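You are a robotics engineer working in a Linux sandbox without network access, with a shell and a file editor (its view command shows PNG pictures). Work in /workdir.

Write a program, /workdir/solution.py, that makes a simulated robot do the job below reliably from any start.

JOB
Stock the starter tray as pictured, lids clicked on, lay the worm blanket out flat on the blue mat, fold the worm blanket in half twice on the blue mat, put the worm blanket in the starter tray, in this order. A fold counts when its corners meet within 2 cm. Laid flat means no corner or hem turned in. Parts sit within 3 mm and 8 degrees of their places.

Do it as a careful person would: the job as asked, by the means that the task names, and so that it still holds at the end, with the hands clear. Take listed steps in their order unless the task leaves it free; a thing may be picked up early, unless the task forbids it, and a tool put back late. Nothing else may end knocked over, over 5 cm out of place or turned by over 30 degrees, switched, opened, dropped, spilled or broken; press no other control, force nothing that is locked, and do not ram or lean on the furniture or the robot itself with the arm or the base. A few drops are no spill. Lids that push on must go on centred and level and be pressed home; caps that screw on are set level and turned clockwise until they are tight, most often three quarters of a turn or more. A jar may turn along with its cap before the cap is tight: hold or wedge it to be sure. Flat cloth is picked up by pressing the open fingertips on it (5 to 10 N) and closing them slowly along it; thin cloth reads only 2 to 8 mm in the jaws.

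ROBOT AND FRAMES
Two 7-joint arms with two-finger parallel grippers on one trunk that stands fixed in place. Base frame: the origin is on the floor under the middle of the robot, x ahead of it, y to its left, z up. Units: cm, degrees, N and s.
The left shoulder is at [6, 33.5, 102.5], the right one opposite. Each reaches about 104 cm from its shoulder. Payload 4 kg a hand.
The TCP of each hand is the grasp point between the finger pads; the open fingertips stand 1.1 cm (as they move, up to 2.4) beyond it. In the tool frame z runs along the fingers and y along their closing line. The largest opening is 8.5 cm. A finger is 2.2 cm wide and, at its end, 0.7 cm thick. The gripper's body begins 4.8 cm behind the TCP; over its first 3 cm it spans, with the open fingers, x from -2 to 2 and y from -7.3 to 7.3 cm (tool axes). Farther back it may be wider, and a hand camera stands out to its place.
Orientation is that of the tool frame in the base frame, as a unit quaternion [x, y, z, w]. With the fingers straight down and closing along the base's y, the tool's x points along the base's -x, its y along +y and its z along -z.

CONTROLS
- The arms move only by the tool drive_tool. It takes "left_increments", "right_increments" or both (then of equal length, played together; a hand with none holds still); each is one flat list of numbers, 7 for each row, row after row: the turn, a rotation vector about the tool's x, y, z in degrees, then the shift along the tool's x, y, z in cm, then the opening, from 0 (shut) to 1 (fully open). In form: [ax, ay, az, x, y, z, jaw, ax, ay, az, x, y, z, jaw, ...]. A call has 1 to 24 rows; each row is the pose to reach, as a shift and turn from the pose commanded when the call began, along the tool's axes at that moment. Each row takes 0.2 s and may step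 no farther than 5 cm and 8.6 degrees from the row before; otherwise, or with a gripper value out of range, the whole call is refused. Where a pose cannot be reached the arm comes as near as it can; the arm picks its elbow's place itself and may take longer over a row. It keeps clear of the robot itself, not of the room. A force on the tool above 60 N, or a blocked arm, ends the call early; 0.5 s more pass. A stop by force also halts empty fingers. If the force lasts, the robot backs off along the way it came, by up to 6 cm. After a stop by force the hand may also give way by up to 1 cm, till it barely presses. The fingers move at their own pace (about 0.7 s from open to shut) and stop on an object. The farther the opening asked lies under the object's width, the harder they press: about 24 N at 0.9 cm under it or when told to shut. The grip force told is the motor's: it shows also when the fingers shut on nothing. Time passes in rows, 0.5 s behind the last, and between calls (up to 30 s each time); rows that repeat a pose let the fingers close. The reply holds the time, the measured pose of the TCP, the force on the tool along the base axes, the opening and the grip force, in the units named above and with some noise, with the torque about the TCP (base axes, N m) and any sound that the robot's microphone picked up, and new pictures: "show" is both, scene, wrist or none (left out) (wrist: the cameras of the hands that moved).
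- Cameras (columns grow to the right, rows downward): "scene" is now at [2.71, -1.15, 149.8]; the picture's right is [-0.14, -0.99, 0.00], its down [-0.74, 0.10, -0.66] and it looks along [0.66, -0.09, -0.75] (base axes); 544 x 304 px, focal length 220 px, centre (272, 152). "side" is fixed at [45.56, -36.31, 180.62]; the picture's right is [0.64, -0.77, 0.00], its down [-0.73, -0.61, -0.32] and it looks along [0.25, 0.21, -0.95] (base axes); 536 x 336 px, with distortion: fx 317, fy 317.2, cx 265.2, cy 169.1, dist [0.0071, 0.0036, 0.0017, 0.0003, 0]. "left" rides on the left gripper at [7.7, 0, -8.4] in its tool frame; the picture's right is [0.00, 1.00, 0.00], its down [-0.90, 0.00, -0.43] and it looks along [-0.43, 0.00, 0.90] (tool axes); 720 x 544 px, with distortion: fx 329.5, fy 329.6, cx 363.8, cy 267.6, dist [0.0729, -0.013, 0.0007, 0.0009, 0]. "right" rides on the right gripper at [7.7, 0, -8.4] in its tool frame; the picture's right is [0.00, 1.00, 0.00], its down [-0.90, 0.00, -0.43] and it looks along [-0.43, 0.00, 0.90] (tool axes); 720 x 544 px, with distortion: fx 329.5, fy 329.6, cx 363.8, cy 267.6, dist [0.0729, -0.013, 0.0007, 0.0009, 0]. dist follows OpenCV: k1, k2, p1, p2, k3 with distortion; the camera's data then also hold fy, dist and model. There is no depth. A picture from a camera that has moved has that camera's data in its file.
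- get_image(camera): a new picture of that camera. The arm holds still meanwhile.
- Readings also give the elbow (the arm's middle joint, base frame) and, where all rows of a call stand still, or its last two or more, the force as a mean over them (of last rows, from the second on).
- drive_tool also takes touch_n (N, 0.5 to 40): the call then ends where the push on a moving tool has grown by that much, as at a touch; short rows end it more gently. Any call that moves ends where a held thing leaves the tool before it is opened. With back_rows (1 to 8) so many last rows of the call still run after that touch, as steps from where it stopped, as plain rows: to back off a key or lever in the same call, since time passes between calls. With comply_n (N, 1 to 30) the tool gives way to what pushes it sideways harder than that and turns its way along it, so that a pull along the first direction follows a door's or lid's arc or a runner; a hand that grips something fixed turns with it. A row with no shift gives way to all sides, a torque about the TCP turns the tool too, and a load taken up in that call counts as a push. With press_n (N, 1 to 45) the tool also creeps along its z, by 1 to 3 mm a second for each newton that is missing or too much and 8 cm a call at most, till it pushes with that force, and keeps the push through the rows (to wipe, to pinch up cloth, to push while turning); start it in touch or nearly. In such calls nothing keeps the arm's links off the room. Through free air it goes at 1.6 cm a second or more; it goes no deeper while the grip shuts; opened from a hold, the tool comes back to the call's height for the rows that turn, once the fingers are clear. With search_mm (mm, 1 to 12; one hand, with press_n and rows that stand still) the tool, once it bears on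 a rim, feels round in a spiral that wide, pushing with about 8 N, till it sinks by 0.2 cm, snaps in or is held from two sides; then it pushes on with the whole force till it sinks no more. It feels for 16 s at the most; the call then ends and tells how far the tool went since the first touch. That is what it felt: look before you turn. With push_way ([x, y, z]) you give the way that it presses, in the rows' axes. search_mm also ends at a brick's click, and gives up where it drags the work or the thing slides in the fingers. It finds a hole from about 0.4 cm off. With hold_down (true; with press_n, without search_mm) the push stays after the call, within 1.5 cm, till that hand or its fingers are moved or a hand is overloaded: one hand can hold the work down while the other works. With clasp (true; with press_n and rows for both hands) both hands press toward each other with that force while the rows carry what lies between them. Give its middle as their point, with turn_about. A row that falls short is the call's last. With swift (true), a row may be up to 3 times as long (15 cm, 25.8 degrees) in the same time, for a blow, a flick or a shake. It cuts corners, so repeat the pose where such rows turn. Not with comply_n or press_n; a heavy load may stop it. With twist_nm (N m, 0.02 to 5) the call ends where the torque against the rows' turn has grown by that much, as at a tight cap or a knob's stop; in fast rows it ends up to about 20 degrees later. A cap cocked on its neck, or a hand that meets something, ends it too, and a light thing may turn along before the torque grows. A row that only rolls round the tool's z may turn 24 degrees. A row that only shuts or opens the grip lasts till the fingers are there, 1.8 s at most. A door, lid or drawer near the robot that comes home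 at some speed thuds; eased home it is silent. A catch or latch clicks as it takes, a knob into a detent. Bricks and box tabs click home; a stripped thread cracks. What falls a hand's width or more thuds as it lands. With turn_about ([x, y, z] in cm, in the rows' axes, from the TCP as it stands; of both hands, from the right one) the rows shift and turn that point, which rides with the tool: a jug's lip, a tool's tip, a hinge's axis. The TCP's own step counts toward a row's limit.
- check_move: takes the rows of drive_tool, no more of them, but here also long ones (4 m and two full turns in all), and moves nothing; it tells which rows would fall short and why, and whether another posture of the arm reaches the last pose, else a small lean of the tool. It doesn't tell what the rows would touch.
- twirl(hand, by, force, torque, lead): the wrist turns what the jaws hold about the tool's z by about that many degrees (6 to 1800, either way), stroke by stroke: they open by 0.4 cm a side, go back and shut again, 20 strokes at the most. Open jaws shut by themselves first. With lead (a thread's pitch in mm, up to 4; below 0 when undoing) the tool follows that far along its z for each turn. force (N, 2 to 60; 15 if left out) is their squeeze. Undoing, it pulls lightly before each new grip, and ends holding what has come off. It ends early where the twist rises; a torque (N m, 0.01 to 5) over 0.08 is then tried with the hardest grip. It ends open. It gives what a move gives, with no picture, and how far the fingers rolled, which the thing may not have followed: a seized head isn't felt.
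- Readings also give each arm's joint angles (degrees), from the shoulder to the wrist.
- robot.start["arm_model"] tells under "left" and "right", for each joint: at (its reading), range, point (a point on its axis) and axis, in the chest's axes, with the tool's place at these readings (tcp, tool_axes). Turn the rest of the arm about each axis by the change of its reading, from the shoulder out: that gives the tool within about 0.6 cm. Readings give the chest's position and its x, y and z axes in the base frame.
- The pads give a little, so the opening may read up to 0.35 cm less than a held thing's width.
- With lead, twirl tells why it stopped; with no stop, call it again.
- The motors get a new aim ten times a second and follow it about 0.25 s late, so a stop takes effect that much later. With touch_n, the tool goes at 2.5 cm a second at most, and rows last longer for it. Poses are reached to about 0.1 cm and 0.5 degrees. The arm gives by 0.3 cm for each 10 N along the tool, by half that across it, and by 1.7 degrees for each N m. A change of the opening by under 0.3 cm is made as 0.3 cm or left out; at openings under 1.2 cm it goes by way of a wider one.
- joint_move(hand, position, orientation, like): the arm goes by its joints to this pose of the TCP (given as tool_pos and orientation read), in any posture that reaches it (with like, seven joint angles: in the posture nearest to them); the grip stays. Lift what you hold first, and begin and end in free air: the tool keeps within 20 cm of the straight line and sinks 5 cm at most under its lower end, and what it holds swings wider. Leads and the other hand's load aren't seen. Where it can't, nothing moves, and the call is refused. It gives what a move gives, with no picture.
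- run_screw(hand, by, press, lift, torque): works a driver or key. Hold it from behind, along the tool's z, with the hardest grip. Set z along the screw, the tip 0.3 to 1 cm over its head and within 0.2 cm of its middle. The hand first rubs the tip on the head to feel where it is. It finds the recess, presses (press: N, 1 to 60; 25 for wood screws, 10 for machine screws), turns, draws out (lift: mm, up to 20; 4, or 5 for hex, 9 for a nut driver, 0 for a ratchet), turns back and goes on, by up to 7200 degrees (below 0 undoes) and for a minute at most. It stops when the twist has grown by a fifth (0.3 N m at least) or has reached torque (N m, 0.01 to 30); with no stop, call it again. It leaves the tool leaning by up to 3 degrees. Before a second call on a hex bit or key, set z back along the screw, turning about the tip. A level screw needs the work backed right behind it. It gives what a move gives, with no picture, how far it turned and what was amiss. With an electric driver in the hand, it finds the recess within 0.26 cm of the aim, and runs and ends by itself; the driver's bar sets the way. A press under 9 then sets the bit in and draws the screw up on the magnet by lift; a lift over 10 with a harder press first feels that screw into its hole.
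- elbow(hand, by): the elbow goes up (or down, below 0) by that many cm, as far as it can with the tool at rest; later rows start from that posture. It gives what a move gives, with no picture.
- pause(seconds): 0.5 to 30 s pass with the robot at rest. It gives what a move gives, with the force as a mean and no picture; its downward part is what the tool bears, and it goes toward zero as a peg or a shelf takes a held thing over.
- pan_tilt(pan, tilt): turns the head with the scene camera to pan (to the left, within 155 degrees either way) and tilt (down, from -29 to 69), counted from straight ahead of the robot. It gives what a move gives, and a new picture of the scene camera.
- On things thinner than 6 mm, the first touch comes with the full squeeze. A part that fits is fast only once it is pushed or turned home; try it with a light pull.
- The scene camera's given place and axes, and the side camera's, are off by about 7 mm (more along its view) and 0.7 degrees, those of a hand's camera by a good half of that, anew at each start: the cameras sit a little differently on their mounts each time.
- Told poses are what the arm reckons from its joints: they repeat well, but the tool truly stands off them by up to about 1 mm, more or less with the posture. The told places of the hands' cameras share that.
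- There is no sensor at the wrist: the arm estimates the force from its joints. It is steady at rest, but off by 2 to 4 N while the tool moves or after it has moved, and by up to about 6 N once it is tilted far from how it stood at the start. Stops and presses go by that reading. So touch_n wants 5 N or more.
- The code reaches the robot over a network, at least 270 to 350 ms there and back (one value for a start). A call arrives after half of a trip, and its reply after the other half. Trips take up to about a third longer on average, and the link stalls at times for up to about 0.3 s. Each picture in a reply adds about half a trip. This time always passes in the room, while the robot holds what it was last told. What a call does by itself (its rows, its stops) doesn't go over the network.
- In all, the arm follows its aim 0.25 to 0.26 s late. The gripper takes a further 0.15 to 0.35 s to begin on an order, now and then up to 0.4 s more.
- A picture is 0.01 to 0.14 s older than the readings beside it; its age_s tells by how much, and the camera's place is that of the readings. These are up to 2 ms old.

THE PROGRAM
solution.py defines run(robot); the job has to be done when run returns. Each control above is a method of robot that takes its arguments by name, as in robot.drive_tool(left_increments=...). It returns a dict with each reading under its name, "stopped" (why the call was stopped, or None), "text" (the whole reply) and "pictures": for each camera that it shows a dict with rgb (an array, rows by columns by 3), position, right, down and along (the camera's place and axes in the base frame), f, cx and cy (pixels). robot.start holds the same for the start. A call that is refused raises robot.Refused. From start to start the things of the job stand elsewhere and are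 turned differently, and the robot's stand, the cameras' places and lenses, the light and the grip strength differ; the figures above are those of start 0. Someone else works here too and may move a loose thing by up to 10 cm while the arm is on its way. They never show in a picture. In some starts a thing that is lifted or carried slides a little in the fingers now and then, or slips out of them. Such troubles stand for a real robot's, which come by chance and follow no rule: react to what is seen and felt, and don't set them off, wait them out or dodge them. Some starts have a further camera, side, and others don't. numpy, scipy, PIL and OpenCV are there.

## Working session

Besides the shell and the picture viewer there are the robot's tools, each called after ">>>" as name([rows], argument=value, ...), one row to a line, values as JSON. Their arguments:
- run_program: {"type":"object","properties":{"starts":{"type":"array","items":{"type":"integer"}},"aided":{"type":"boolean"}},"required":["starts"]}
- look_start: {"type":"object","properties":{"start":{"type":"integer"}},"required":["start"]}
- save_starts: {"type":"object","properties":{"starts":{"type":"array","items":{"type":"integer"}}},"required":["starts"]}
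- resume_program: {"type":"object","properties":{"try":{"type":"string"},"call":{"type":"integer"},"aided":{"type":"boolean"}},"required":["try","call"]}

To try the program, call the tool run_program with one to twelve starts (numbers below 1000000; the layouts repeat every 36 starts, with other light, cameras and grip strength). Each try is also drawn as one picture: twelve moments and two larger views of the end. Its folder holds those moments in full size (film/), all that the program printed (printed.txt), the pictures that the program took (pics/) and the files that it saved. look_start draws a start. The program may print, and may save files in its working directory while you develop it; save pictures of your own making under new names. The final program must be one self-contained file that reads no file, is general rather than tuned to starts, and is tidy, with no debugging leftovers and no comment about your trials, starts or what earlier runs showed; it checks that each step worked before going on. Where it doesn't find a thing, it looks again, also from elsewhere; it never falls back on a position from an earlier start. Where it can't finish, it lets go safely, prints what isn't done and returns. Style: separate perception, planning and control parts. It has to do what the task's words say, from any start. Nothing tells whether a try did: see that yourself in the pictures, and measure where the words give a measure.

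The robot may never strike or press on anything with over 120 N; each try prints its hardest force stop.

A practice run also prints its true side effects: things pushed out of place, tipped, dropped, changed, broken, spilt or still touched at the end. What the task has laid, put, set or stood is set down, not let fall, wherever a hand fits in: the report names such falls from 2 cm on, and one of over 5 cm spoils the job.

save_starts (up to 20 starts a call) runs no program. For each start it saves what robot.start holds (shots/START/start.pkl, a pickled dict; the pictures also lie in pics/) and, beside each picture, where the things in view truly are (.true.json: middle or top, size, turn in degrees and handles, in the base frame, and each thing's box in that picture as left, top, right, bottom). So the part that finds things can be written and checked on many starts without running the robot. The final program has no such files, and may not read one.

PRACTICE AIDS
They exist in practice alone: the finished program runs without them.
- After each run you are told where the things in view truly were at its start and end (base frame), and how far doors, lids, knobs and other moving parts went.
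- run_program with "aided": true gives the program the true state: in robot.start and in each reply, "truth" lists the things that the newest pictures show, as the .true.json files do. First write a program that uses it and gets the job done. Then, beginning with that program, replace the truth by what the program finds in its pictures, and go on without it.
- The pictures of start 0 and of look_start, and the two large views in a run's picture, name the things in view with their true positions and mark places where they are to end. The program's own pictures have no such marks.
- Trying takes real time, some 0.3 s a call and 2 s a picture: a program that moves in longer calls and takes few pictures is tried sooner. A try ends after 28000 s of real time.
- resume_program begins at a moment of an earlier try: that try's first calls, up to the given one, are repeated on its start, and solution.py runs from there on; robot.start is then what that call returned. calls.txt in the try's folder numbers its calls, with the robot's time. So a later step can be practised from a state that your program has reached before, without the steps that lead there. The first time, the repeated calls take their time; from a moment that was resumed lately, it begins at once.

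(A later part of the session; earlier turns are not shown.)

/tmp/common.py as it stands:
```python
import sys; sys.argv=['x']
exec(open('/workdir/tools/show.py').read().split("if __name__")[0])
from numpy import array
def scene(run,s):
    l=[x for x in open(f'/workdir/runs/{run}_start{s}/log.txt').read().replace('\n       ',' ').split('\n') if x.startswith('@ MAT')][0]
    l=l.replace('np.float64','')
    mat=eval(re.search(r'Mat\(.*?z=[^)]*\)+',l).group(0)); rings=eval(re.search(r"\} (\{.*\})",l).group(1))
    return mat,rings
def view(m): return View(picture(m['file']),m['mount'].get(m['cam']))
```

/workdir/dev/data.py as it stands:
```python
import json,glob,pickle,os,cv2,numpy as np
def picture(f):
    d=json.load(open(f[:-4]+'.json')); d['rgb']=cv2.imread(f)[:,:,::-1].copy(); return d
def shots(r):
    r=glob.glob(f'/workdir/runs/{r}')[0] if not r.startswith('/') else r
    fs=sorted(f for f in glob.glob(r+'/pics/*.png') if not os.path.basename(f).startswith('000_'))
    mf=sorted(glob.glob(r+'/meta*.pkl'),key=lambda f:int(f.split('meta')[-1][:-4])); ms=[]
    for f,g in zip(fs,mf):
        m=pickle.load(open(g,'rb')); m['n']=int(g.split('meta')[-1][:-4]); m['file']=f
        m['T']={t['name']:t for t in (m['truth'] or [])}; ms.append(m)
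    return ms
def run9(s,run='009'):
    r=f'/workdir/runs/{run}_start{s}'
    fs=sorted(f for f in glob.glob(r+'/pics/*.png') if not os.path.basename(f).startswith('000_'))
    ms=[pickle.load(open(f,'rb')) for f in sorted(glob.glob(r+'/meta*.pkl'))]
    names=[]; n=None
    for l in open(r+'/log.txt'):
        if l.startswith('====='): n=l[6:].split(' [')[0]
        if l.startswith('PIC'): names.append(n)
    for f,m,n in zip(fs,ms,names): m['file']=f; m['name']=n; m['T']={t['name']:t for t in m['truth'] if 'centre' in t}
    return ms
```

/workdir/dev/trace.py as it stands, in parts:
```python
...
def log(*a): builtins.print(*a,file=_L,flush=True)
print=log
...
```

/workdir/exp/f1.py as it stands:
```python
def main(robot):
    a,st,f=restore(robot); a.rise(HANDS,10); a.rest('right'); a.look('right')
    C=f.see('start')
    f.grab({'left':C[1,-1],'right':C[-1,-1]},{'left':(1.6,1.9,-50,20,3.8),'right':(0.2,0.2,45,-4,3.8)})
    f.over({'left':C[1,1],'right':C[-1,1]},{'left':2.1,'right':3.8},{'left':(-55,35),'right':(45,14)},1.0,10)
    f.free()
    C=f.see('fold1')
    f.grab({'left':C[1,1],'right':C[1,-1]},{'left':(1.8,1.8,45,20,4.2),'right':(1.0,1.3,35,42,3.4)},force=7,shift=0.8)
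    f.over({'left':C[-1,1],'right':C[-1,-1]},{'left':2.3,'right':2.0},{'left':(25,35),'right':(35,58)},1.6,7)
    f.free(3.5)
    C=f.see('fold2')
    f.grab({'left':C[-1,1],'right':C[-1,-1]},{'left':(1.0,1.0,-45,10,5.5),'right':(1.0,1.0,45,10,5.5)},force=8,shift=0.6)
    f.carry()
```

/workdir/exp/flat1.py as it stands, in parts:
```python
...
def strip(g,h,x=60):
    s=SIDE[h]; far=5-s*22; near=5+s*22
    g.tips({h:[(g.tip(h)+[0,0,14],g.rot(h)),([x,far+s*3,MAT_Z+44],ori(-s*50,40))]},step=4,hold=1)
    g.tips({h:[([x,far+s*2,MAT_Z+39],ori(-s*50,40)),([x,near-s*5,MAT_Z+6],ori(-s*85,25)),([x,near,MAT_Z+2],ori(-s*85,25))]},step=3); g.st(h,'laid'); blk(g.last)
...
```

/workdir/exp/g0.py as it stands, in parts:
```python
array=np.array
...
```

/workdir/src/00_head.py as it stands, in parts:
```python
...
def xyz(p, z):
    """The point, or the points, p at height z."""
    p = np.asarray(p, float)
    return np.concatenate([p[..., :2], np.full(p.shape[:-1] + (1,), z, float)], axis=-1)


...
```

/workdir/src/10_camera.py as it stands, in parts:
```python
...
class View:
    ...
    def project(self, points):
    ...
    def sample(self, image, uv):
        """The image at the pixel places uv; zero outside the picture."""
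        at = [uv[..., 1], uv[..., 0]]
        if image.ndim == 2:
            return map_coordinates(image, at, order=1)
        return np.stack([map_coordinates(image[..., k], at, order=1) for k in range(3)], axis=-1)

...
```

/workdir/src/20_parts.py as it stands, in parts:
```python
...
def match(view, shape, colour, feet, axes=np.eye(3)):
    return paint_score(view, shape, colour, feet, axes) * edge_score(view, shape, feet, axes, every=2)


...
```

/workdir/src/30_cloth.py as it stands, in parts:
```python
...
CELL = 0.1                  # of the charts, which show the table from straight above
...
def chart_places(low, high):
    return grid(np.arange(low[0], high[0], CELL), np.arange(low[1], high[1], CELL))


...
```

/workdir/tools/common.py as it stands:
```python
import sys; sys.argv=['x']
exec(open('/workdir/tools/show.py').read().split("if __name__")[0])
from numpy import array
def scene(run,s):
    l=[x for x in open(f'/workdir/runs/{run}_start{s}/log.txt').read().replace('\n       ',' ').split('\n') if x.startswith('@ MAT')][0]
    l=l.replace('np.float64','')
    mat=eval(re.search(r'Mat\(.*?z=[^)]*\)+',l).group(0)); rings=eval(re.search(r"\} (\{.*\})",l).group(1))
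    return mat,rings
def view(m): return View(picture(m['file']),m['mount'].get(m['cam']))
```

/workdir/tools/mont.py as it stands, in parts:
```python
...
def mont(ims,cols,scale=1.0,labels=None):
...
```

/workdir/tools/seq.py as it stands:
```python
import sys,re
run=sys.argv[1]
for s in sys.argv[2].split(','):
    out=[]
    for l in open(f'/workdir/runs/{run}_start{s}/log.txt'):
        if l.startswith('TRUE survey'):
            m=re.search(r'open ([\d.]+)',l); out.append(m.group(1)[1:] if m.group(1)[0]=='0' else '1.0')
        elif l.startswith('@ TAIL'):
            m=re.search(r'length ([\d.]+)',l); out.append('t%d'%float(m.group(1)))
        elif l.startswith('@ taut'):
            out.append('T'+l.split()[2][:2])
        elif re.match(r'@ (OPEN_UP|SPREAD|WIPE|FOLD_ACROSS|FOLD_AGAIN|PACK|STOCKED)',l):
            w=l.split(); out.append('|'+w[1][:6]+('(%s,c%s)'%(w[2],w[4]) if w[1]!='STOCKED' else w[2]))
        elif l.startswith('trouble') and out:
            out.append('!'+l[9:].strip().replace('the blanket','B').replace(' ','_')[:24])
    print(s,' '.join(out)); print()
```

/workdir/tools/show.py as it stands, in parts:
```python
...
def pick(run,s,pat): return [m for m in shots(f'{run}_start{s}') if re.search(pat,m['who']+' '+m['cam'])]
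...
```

```bash
cd /workdir; python tools/seq.py 025 12,13,14,15,16,17,18,19,20,21,22,23; python tools/f1.py 025; cat dev/mock.py
```

```text
12 |STOCKEt286 .25 |OPEN_U(t302,c167) t36 t38 T40 .56 |SPREAD(t413,c206) T35 .94 |WIPE(t469,c223) .95 |WIPE(t485,c230) .99 |FOLD_A(t500,c237) .99 |FOLD_A(t543,c251) .51 |PACK(t606,c277) .25 .26 .26 .26 |OPEN_U(t682,c315) !B's_lowest_point_was_not !B's_lowest_point_was_not !B's_lowest_point_was_not .23 |OPEN_U(t774,c348) t26 t34 t42 T40 .52 |SPREAD(t947,c408) T33 .81 |SPREAD(t998,c427) T34 .85 |SPREAD(t1042,c446) T35 .94 |WIPE(t1087,c463) .97 |FOLD_A(t1100,c470) .97 |FOLD_A(t1143,c484) .52 !B_does_not_lie_as_it_sho .52 |OPEN_U(t1157,c494) t24 t47 T40 .57 |OPEN_U(t1274,c536) t44

13 |STOCKEt318 .25 |OPEN_U(t334,c193) t35 t47 T40 .57 |SPREAD(t447,c231) T32 .81 |SPREAD(t493,c249) T33 .89 |SPREAD(t540,c268) T35 .99 |WIPE(t585,c285) .99 |FOLD_A(t602,c292) .99 |FOLD_A(t639,c306) .51 !the_lower_layer_was_not_ |FOLD_A(t684,c330) .48 !B_does_not_lie_as_it_sho .48 |OPEN_U(t696,c339) !B's_lowest_point_was_not !B's_lowest_point_was_not !B's_lowest_point_was_not .16 |OPEN_U(t786,c373) !B's_lowest_point_was_not !B's_lowest_point_was_not !B's_lowest_point_was_not .16 |OPEN_U(t876,c407) !B's_lowest_point_was_not !B's_lowest_point_was_not !B's_lowest_point_was_not .17 |OPEN_U(t960,c441) !B's_lowest_point_was_not !B's_lowest_point_was_not !B's_lowest_point_was_not .16 |OPEN_U(t1047,c475) !B's_lowest_point_was_not !B's_lowest_point_was_not !B's_lowest_point_was_not .15 |OPEN_U(t1132,c509) t31 t46

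14 |STOCKEt284 .24 |OPEN_U(t300,c167) t29 t44 T40 .54 |SPREAD(t419,c210) T30 .78 |SPREAD(t485,c229) T35 .86 |SPREAD(t536,c247) !the_fingers_did_not_catc .85 |SPREAD(t580,c263) !the_fingers_did_not_catc .84 |SPREAD(t630,c279) T35 .91 |WIPE(t680,c296) .92 |WIPE(t695,c303) .95 |SPREAD(t709,c311) !the_fingers_did_not_catc .92 |SPREAD(t743,c327) T30 .91 |SPREAD(t789,c345) !stopped_in_row_3_(left_h .91 |SPREAD(t826,c361) T33 .9 |WIPE(t878,c379) .92 |SPREAD(t892,c387) T32 .9 |SPREAD(t939,c406) T35 .87 |SPREAD(t990,c424) !the_fingers_did_not_catc .85 |OPEN_U(t1030,c439) t41 T40 .4 |SPREAD(t1114,c465) T32 .77 |SPREAD(t1175,c484) T35 .92 |WIPE(t1218,c501) .92 |WIPE(t1233,c508) .97 |SPREAD(t1246,c516) T35 .97 |WIPE(t1292,c533) .98 |FOLD_A(t1305,c540) .98 |FOLD_A(t1344,c554) .51 !the_lower_layer_was_not_ |FOLD_A(t1388,c578) .49 !B_does_not_lie_as_it_sho .49 |OPEN_U(t1400,c587) t28 t45

15 |STOCKEt316 .22 |OPEN_U(t334,c179) t29 t41 T40 .49 |SPREAD(t454,c222) T34 .9 |WIPE(t510,c240) .91 |WIPE(t525,c247) .93 |SPREAD(t541,c255) T35 .88 |WIPE(t586,c271) .95 |WIPE(t600,c278) .99 |FOLD_A(t615,c285) .99 |FOLD_A(t649,c299) .51 !B_does_not_lie_as_it_sho .51 |OPEN_U(t664,c309) t36 t45 T40 .5 |SPREAD(t781,c348) T32 .44 |OPEN_U(t833,c366) t38 T36 t43 T40 .55 |SPREAD(t966,c409) T32 .81 |SPREAD(t1014,c427) T35 .84 |SPREAD(t1059,c445) T31 .9 |SPREAD(t1108,c464) T35 .85 |SPREAD(t1156,c482) T33 .95 |WIPE(t1208,c500) .96 |WIPE(t1222,c507) .99 |FOLD_A(t1238,c514) .99 |FOLD_A(t1276,c528) .52 !B_does_not_lie_as_it_sho .52 |OPEN_U(t1295,c538) t26 t31 t39 T38 t38

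16 |STOCKEt322 .24 |OPEN_U(t338,c185) t28 t38 !the_fingers_did_not_catc t39 T40 .46 |OPEN_U(t501,c239) t46 T40 .56 |SPREAD(t578,c265) T34 .92 |WIPE(t629,c282) .95 |WIPE(t643,c289) .97 |WIPE(t658,c296) .97 |WIPE(t672,c303) .98 |SPREAD(t687,c311) T35 .91 |WIPE(t726,c328) .92 |WIPE(t742,c335) .97 |FOLD_A(t756,c342) .97 |FOLD_A(t800,c356) .5 !the_lower_layer_was_not_ |FOLD_A(t852,c380) .47 !B_does_not_lie_as_it_sho .47 |OPEN_U(t865,c389) t30 t45 T40 .56 |SPREAD(t987,c432) T33 .81 |SPREAD(t1039,c450) T35 .91 |WIPE(t1090,c467) .93 |WIPE(t1105,c474) .97 |WIPE(t1120,c481) .99 |FOLD_A(t1136,c488) .99 |FOLD_A(t1170,c502) .54 !the_lower_layer_was_not_ |FOLD_A(t1225,c527) .49 !B_does_not_lie_as_it_sho .49 |OPEN_U(t1238,c536) t21 t30 t44 T40 .54 |SPREAD(t1417,c596)

17 |STOCKEt291 .23 |OPEN_U(t308,c175) t38 T34 t39 T39 .51 |SPREAD(t427,c218) T32 .8 |SPREAD(t482,c236) T33 .91 |WIPE(t526,c254) .95 |SPREAD(t538,c262) T31 .89 |SPREAD(t586,c281) T33 .91 |WIPE(t638,c299) .97 |WIPE(t654,c306) .99 |SPREAD(t667,c314) T33 .92 |SPREAD(t712,c332) !stopped_in_row_1_(left_h .6 |OPEN_U(t754,c350) t41 T40 .54 |SPREAD(t829,c376) !the_fingers_did_not_catc .54 |SPREAD(t872,c392) T35 .82 |SPREAD(t931,c410) T35 .91 |SPREAD(t973,c428) T31 .88 |SPREAD(t1021,c447) !stopped_in_row_3_(left_h .62 |OPEN_U(t1063,c464) t33 t45 T40 .56 |SPREAD(t1188,c507) T32 .83 |SPREAD(t1240,c526) T35 .83 |SPREAD(t1301,c544) T32 .91 |WIPE(t1356,c561) .97 |FOLD_A(t1370,c568) .97 |FOLD_A(t1408,c582) .51 !B_does_not_lie_as_it_sho .51 |OPEN_U(t1424,c592) t23

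18 |STOCKEt278 .22 |OPEN_U(t295,c167) t34 t45 T40 .57 |SPREAD(t418,c210) T33 .84 |SPREAD(t478,c228) T35 .96 |WIPE(t520,c245) .96 |WIPE(t533,c252) .97 |SPREAD(t548,c260) T35 .96 |WIPE(t597,c277) .96 |WIPE(t610,c284) .98 |WIPE(t625,c291) .98 |WIPE(t638,c298) .99 |SPREAD(t654,c306) T36 .95 |WIPE(t695,c323) .96 |WIPE(t710,c330) .97 |WIPE(t723,c337) .99 |FOLD_A(t738,c344) .99 |FOLD_A(t778,c358) .51 !the_lower_layer_was_not_ |FOLD_A(t823,c382) .47 !B_does_not_lie_as_it_sho .47 |OPEN_U(t834,c391) t28 t48 T40 .55 |SPREAD(t944,c433) T33 .96 |WIPE(t992,c450) .97 |WIPE(t1006,c457) .97 |WIPE(t1020,c464) 1.0 |FOLD_A(t1034,c471) 1.0 |FOLD_A(t1068,c485) .53 !B_does_not_lie_as_it_sho .53 |OPEN_U(t1083,c495) t28 t44 !the_fingers_did_not_catc t44 T40 .55 |SPREAD(t1235,c550) T30 .7 |SPREAD(t1291,c569) !stopped_in_row_5_(left_h .34 |OPEN_U(t1335,c587) t36 t38 T40 .63 |SPREAD(t1458,c630) T35

19 |STOCKEt309 .23 |OPEN_U(t325,c185) t37 T40 .56 |SPREAD(t405,c214) T30 .73 |SPREAD(t446,c232) T33 .82 |SPREAD(t491,c250) T30 .82 |SPREAD(t540,c269) T32 .81 |SPREAD(t596,c288) T30 .83 |SPREAD(t655,c307) T33 .85 |SPREAD(t705,c326) T32 .87 |SPREAD(t755,c345) T33 .87 |SPREAD(t798,c364) T32 .87 |SPREAD(t849,c383) T33 .9 |SPREAD(t899,c401) T32 .91 |SPREAD(t955,c420) T32 .88 |SPREAD(t1003,c439) T32 .91 |SPREAD(t1062,c458) T31 !B_would_not_lie_flat !B_would_not_lie_flat !B_would_not_lie_flat !B_would_not_lie_flat !B_would_not_lie_flat !B_would_not_lie_flat !B_would_not_lie_flat !B_would_not_lie_flat !B_would_not_lie_flat !B_would_not_lie_flat !B_would_not_lie_flat !B_would_not_lie_flat !B_would_not_lie_flat !B_would_not_lie_flat

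20 |STOCKEt299 .22 |OPEN_U(t318,c175) t27 t25 t35 t42 T40 .56 |SPREAD(t537,c248) T32 .9 |SPREAD(t605,c267) !the_fingers_did_not_catc .9 |WIPE(t648,c282) .92 |WIPE(t665,c289) .94 |WIPE(t680,c296) .94 |WIPE(t696,c303) .99 |FOLD_A(t710,c310) .99 |FOLD_A(t744,c324) .52 !B_does_not_lie_as_it_sho .52 |OPEN_U(t760,c334) t22 t42 T40 .55 |SPREAD(t891,c380) T30 .79 |SPREAD(t943,c399) T33 .84 |SPREAD(t996,c418) T28 .89 |SPREAD(t1050,c437) T34 .84 |SPREAD(t1099,c455) T30 .9 |SPREAD(t1153,c474) T35 .84 |OPEN_U(t1219,c491) t35 t32 t41 T40 .55 |SPREAD(t1379,c547) T35

21 |STOCKEt274 .23 |OPEN_U(t288,c167) t41 T38 t43 T40 .54 |SPREAD(t408,c210) T31 .75 |SPREAD(t476,c229) T31 .9 |SPREAD(t516,c248) T35 .95 |WIPE(t564,c264) .97 |FOLD_A(t580,c271) .97 |FOLD_A(t613,c285) .52 !the_lower_layer_was_not_ |FOLD_A(t656,c309) .48 !B_does_not_lie_as_it_sho .48 |OPEN_U(t668,c318) t28 t30 t31 t30 !two_opposite_corners_wer .25 |OPEN_U(t896,c399) !B's_lowest_point_was_not !B's_lowest_point_was_not !B's_lowest_point_was_not .17 |OPEN_U(t986,c433) !B's_lowest_point_was_not !B's_lowest_point_was_not !B's_lowest_point_was_not .18 |OPEN_U(t1072,c467) t35 t44 T40 .52 |SPREAD(t1195,c510) T31 .77 |SPREAD(t1244,c529) T32

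22 |STOCKEt280 .22 |OPEN_U(t298,c167) t32 t38 T40 .4 |OPEN_U(t432,c209) t38 T39 .5 |SPREAD(t504,c235) T32 .89 |SPREAD(t552,c253) !stopped_in_row_3_(left_h .86 |SPREAD(t586,c269) !the_fingers_did_not_catc .83 |SPREAD(t619,c285) T30 .83 |SPREAD(t664,c304) T28 .78 |OPEN_U(t714,c322) t28 t48 T40 .56 |SPREAD(t837,c364) T35 .91 |WIPE(t882,c380) .95 |WIPE(t897,c387) .97 |WIPE(t913,c394) .97 |FOLD_A(t928,c401) .97 |FOLD_A(t964,c415) .52 |PACK(t1024,c440) .28 !B_does_not_lie_as_it_sho .28 |OPEN_U(t1045,c453) !B's_lowest_point_was_not !B's_lowest_point_was_not !B's_lowest_point_was_not .17 |OPEN_U(t1138,c487) t39 T40 .52 |SPREAD(t1210,c513) T35 .86 |SPREAD(t1251,c530) T35 .89 |SPREAD(t1289,c547) T30 .89 |SPREAD(t1343,c566) T34

23 |STOCKEt313 .22 |OPEN_U(t328,c189) t35 t47 T40 .57 |SPREAD(t450,c231) T35 .97 |WIPE(t508,c248) .98 |FOLD_A(t523,c255) .98 |FOLD_A(t555,c269) .51 |PACK(t621,c294) .27 !B_does_not_lie_as_it_sho .27 |OPEN_U(t644,c307) !B's_lowest_point_was_not t21 t39 T37 t39 T40 .54 |SPREAD(t852,c377) T34 .85 |SPREAD(t913,c395) T35 .93 |WIPE(t964,c412) .98 |WIPE(t979,c419) .98 |FOLD_A(t994,c426) .98 |FOLD_A(t1025,c440) .52 !the_fingers_did_not_catc |FOLD_A(t1066,c459) .48 !B_does_not_lie_as_it_sho .48 |OPEN_U(t1079,c468) t34 t46 T40 .59 |SPREAD(t1205,c511) T34 .89 |SPREAD(t1253,c529) T35 .84 |SPREAD(t1299,c547) T32 .94 |WIPE(t1362,c565) .99 |WIPE(t1375,c572) .98 |WIPE(t1390,c579) .99 |FOLD_A(t1404,c586)

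tart12 hems [37.4 37.6 26.8 27.6] L-R before [-0.9 -0.6] pinched [-0.8  0.1] w ['0.2', '0.2'] | L-R after: far [-0.6  0.8  1.1] near [0.1 0.2 1. ] z0 [0.4 0.5 0.8 0. ]
tart12 hems [35.3 37.5 27.1 27.1] L-R before [-0.4 -0.9] pinched [-2.1 -2.1] w ['0.2', '0.2'] | L-R after: far [ 2.4 -2.  -0.4] near [ 1.4  0.5 -0.8] z0 [1.2 0.  0.3 0. ]
tart13 hems [37.1 37.5 26.3 27.6] L-R before [-1.6 -0.7] pinched [-3.2 -0.2] w ['0.2', '0.25'] | L-R after: far [ 0.5 -1.5  0.4] near [ 1.5  0.2 -0.7] z0 [0.9 0.5 0.  0. ]
tart14 hems [36.3 36.6 27.4 25.8] L-R before [-0.3 -0.9] pinched [-0.9  0.1] w ['0.84', '0.25'] | L-R after: far [ 1.7 -0.9  0.9] near [ 0.9  0.  -0.7] z0 [0.2 0.8 0.  0. ]
tart15 hems [37.3 37.1 27.2 27.3] L-R before [-1.1 -0.5] pinched [-1.5 -0. ] w ['0.27', '0.24'] | L-R after: far [ 1.6 -0.9 -0.2] near [1.6 0.8 0.3] z0 [0.2 0.  0.  1.1]
tart15 hems [36.2 37.7 26.6 26.4] L-R before [-2.  -0.3] pinched [-2.2  0.3] w ['0.24', '0.19'] | L-R after: far [ 1.6 -2.1  0.6] near [1.8 0.9 0. ] z0 [1.5 0.  0.  0.9]
tart16 hems [37.5 35.6 27.2 26.9] L-R before [ 0.1 -2.1] pinched [ 0.7 -3.1] w ['0.2', '0.2'] | L-R after: far [0.3 0.4 0.2] near [ 0.6 -0.9  1.7] z0 [0.  1.3 1.1 0.2]
tart16 hems [37.5 37.  27.7 27.5] L-R before [-0.4 -0.6] pinched [-2.  -1.3] w ['0.16', '0.16'] | L-R after: far [-0.6 -2.5  0.3] near [-0.4 -2.4 -1. ] z0 [0.  0.5 0.  0. ]
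tart17 hems [36.7 37.1 25.8 27.7] L-R before [-1. -1.] pinched [-2.1 -1.3] w ['0.24', '0.19'] | L-R after: far [-3.4 -0.9  1.3] near [-1.7 -2.   0. ] z0 [1.1 0.2 1.  0. ]
tart18 hems [37.4 35.4 27.2 27.5] L-R before [-0.6 -1.8] pinched [-0.7 -0.8] w ['0.24', '0.19'] | L-R after: far [ 0.9 -0.3  0.5] near [ 1.1 -0.2 -0.1] z0 [0.4 0.6 0.  0.1]
tart18 hems [35.3 37.7 27.6 27.1] L-R before [ 0.2 -1. ] pinched [-1.  -0.6] w ['0.19', '0.19'] | L-R after: far [ 2.9  0.3 -0.2] near [2.6 0.2 0.3] z0 [0.3 0.  0.2 0.4]
tart20 hems [37.2 35.9 27.2 27.3] L-R before [-1.1 -0.7] pinched [-1.  -1.9] w ['0.21', '0.21'] | L-R after: far [-2.3  0.8  0.5] near [-1.7 -2.9  1.7] z0 [0.9 0.  1.1 0. ]
tart21 hems [35.1 36.6 24.9 26.9] L-R before [-0.6 -1.2] pinched [-2.5 -2.9] w ['0.17', '0.21'] | L-R after: far [-0.9 -1.4 -0.2] near [-0.9 -2.5  0.3] z0 [0.  0.  1.3 0. ]
tart22 hems [37.  37.6 26.  27.6] L-R before [-1.7 -1.2] pinched [-2.1 -1.9] w ['0.2', '0.2'] | L-R after: far [ 0.2 -1.8  0.1] near [ 0.1 -1.4  1.3] z0 [1.4 0.1 0.5 0.2]
tart23 hems [37.6 37.4 26.8 27.4] L-R before [-0.8 -0.3] pinched [-0.1 -0.2] w ['0.2', '0.2'] | L-R after: far [-0.1  0.4  0. ] near [-0.3  0.1  0.1] z0 [0.  0.  0.  0.8]
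tart23 hems [36.6 35.1 26.8 26.7] L-R before [-1.2  0.7] pinched [-2.4 -1.3] w ['0.16', '0.24'] | L-R after: far [ 0.1 -3.3  1. ] near [ 0.  -0.5 -1.1] z0 [1.  0.3 0.  0. ]
# kinematic stand-in that draws a scripted blanket; only to catch slips in the code
import sys,os,pickle,numpy as np,cv2
from scipy.spatial.transform import Rotation as Rot
os.makedirs('/tmp/mock',exist_ok=True); os.chdir('/tmp/mock')
G={}; exec(compile(open('/workdir/solution.py').read(),'solution.py','exec'),G)
SH={'f1s':[(57,-4),(80.2,-4),(80.2,14.4),(57,14.4)],'tail':[(62,2),(68,18),(62,30),(56,18)],'tailr':[(62,8),(68,-8),(62,-16),(56,-8)],'heap':[(60,0),(63,-3),(70,2),(74,10),(68,18),(61,14)],'strip':[(60,-13),(65,5),(60,27),(54,8)],'tri':[(56,-15),(75,0),(68,6),(74,14),(56,26)],
 'skew':[(55,-10),(81,-10),(80,26),(62,25),(55,15)],'near':[(55.7,-9),(82.9,-9),(82.9,28.2),(57.4,26.6)],'flat':[(55.7,-9),(82.9,-9),(82.9,28.2),(55.7,28.2)],'f1':[(55,-4),(82.2,-4),(82.2,14.4),(55,14.4)],'f2':[(58.6,-4),(72,-4),(72,14.4),(58.6,14.4)],'bay':[(71.5,-35.5),(84.8,-35.5),(84.8,-17),(71.5,-17)]}
class R:
    class Refused(Exception): pass
    def __init__(s,seq):
        s.p={'left':np.array([52.85,12.69,100.75]),'right':np.array([44.,-31,104])}; s.R={h:Rot.from_quat([0,1,0,0]).as_matrix() for h in s.p}; s.j={h:8.5 for h in s.p}; s.t=0; s.seq=list(seq); s.cur=seq[0]; s.start=s.rep(); s.worst=0
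    def rep(s):
        d=dict(t=s.t,stopped=None,text='t: 0')
        for h in s.p: d.update({h+'_tool_pos':np.round(s.p[h],2).tolist(),h+'_orientation':Rot.from_matrix(s.R[h]).as_quat().tolist(),h+'_wrist_force':[0,0,0],h+'_gripper_width':round(max(s.j[h],0.3),2),h+'_grip_force':0,h+'_joint angles':[0]*7})
        c=SH[s.cur]; d['truth']=[dict(name='worm blanket',own_corners=[[*c[i%len(c)],74.3] for i in (2,2,3,3)],lies_open=1,top_z=75)]
        return d
    def joint_move(s,hand,position,orientation,like=None): s.p[hand]=np.array(position,float); s.R[hand]=Rot.from_quat(orientation).as_matrix(); return s.rep()
    def check_move(s,**k): return dict(text='every row is in reach')
    def pause(s,seconds): return s.rep()
    def drive_tool(s,**k):
        for h in s.p:
            if h+'_increments' in k:
                a=np.array(k[h+'_increments']).reshape(-1,7); assert 1<=len(a)<=24; b=np.vstack([np.zeros(7),a])
                assert np.linalg.norm(np.diff(b[:,3:6],axis=0),axis=1).max()<=5.0
                r=Rot.from_rotvec(b[:,:3],degrees=True); assert np.degrees((r[:-1].inv()*r[1:]).magnitude()).max()<=8.6
                for row in a:
                    w=np.linalg.norm(s.p[h]+s.R[h]@row[3:6]-31*(s.R[h]@Rot.from_rotvec(row[:3],degrees=True).as_matrix())[:,2]-G['SHOULDER'][h])
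                    if w>71.5: G['log']('   FAR',h,round(w,1),s.p[h]+s.R[h]@row[3:6])
                s.p[h]=s.p[h]+s.R[h]@a[-1,3:6]; s.R[h]=s.R[h]@r[-1].as_matrix(); s.j[h]=a[-1,6]*8.5
        s.t+=len(a)*0.2+1; return s.rep()
    def get_image(s,camera):
        if camera=='scene': return s.rep()
        h=camera; R=s.R[h]; d=dict(position=s.p[h]+R@[7.7,0,-8.4],right=R@[0,1,0],down=R@[-.9028,0,-.43],along=R@[-.43,0,.9028],f=329.5,cx=363.8,cy=267.6)
        f=sys._getframe()
        while f and f.f_code.co_name not in('survey','survey_bay','show_tail'): f=f.f_back
        if f and s.seq: s.cur=s.seq.pop(0)
        if s.cur=='f1' and s.j['left']<1: s.cur='f1s'
        u,v=np.meshgrid(np.arange(720),np.arange(544)); ray=d['along']+((u-363.8)/329.5)[...,None]*d['right']+((v-267.6)/329.5)[...,None]*d['down']
        P=d['position']+ray*((74.2-d['position'][2])/np.minimum(ray[...,2],-.01))[...,None]
        T=np.full((1200,1400,3),200,np.uint8); g=lambda q:np.round((np.array(q,float)[:,::-1]-[-60,10])*10).astype(np.int32)
        cv2.fillPoly(T,[g([(53.5,-12),(89.5,-12),(89.5,31),(53.5,31)])],(50,90,160)); cv2.fillPoly(T,[g(SH[s.cur])],(170,125,80))
        d['rgb']=cv2.remap(T,((P[...,1]+60)*10).astype(np.float32),((P[...,0]-10)*10).astype(np.float32),1); r=s.rep(); r['pictures']={h:d}; return r
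def stock(s): s.rings={c:np.array([x,-42.8,74.35]) for c,x in zip(G['KIT'],(85.7,80.6,75.5,70.4))}; s.filled={c:2 for c in s.rings}
G['Stocker'].stock=stock; G['Stocker'].follow_tray=lambda s:None
G['run'](R(sys.argv[1].split(',')))
```

```bash
cd /workdir; cat dev/load.py; cat > tools/flats.py <<'E'
# flats.py RUN starts lo hi [cols scale] -> charts of surveys in sequence with true corners
import sys; ARG=sys.argv[1:]
exec(open('/workdir/tools/common.py').read())
def events(run,s):
    ev=[]
    for l in open(f'/workdir/runs/{run}_start{s}/log.txt'):
        m=re.match(r'@ (OPEN_UP|SPREAD|WIPE|FOLD_ACROSS|FOLD_AGAIN|PACK|STROKE|DRESS|TOW) t\d+ call (\d+) ?(.*)',l)
        if m: ev.append([int(m.group(2)),m.group(1)[:2]+(' '+m.group(3).strip()[:2] if m.group(1)=='SPREAD' else (' far' if '[ ' in m.group(3)[:9] else ' near') if m.group(1)=='WIPE' else '')])
        if l.startswith('@ taut') and ev: ev[-1][1]+=' T'+l.split()[2][:2]
    return ev
def chart(m,c=(70,9.5),half=(19,23),gain=500):
    v=view(m); c=np.array(c); P=chart_places(c-half,c+half)[::-1,::-1]
    rgb=v.sample(v.rgb,v.project(xyz(P,74.6))); g=np.log(rgb.mean(-1)+.01).astype(np.float32)
    hp=cv2.GaussianBlur(g,(0,0),0.8)-cv2.GaussianBlur(g,(0,0),4)
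    im=np.clip(rgb[...,::-1]*150/np.percentile(rgb,70)*0.8+gain*hp[...,None],0,255).astype(np.uint8).copy()
    b=m['T'].get('worm blanket')
    for q in (b['own_corners'] if b else []):
        cv2.circle(im,(int((c[1]+half[1]-q[1])/CELL),int((c[0]+half[0]-q[0])/CELL)),4,(0,0,255) if q[2]>74.45 else (0,255,0),-1)
    return im
if __name__=='__main__':
    run=ARG[0]; ims=[];lab=[]
    for s in ARG[1].split(','):
        ev=events(run,s)
        for m in pick(run,s,'survey.*lay_flat'):
            b=m['T'].get('worm blanket')
            if b and float(ARG[2])<=b['lies_open']<=float(ARG[3]):
                ims.append(chart(m)); lab.append(f"s{s}#{m['n']} {b['lies_open']} "+([e[1] for e in ev if e[0]<m['n']] or [''])[-1])
    k=int(ARG[6]) if len(ARG)>6 else 0; n=int(ARG[7]) if len(ARG)>7 else 30
    print(len(ims)); cv2.imwrite('v/a.png',mont(ims[k:k+n],int(ARG[4]),float(ARG[5]),lab[k:k+n]))
E
python tools/flats.py 025 12,13,15,16 0.75 1 6 0.7 0 36
```

```text
import sys,glob,time
sys.path[:0]=['/workdir/tools','/workdir/dev']
from data import *; from mont import mont
for _f in sorted(glob.glob('/workdir/src/*.py')): exec(compile(open(_f).read(),_f,'exec'))
np.set_printoptions(precision=2,suppress=True,linewidth=200)
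NAMES={'green feed jar':(JAR,'green'),'blue grit jar':(JAR,'blue'),'red lime jar':(JAR,'red'),'worm tea bottle':(BOTTLE,'yellow'),'green jar lid':(LID,'green'),'blue jar lid':(LID,'blue'),'red jar lid':(LID,'red'),'yellow bottle cap':(CAP,'yellow')}
37
```

View /workdir/v/a.png

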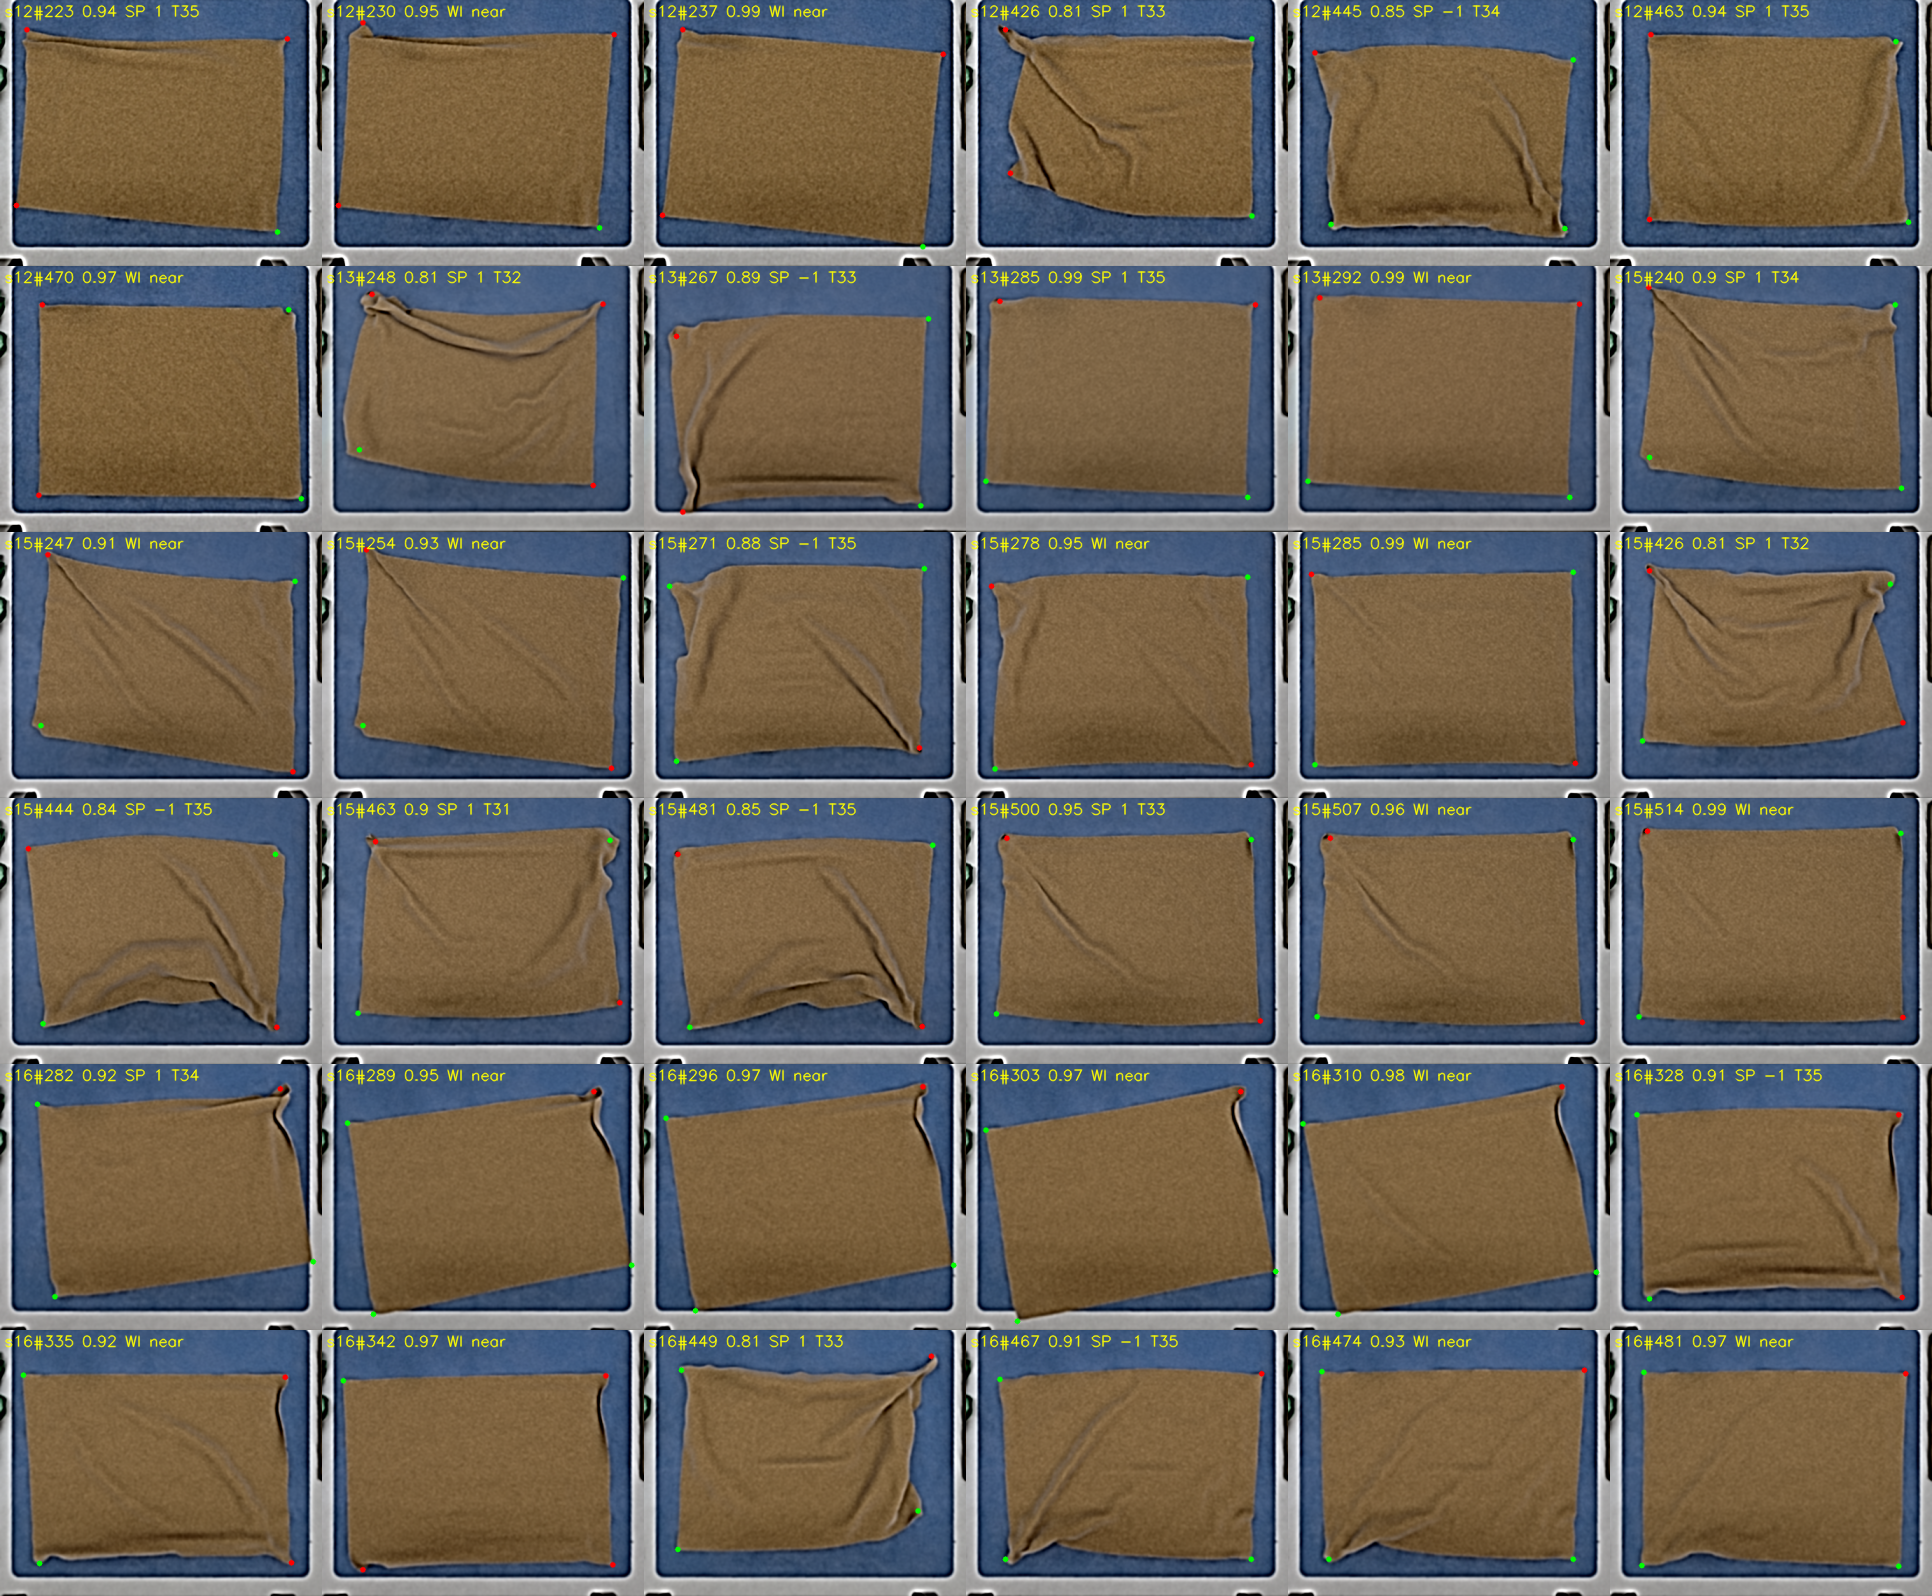

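```bash
cd /workdir; python tools/flats.py 025 14,17,20 0.75 1 7 0.6 0 49; cp v/a.png v/b.png;  python tools/flats.py 025 18,21,22,23 0.72 1 7 0.6 0 49
```

```text
48
46
```

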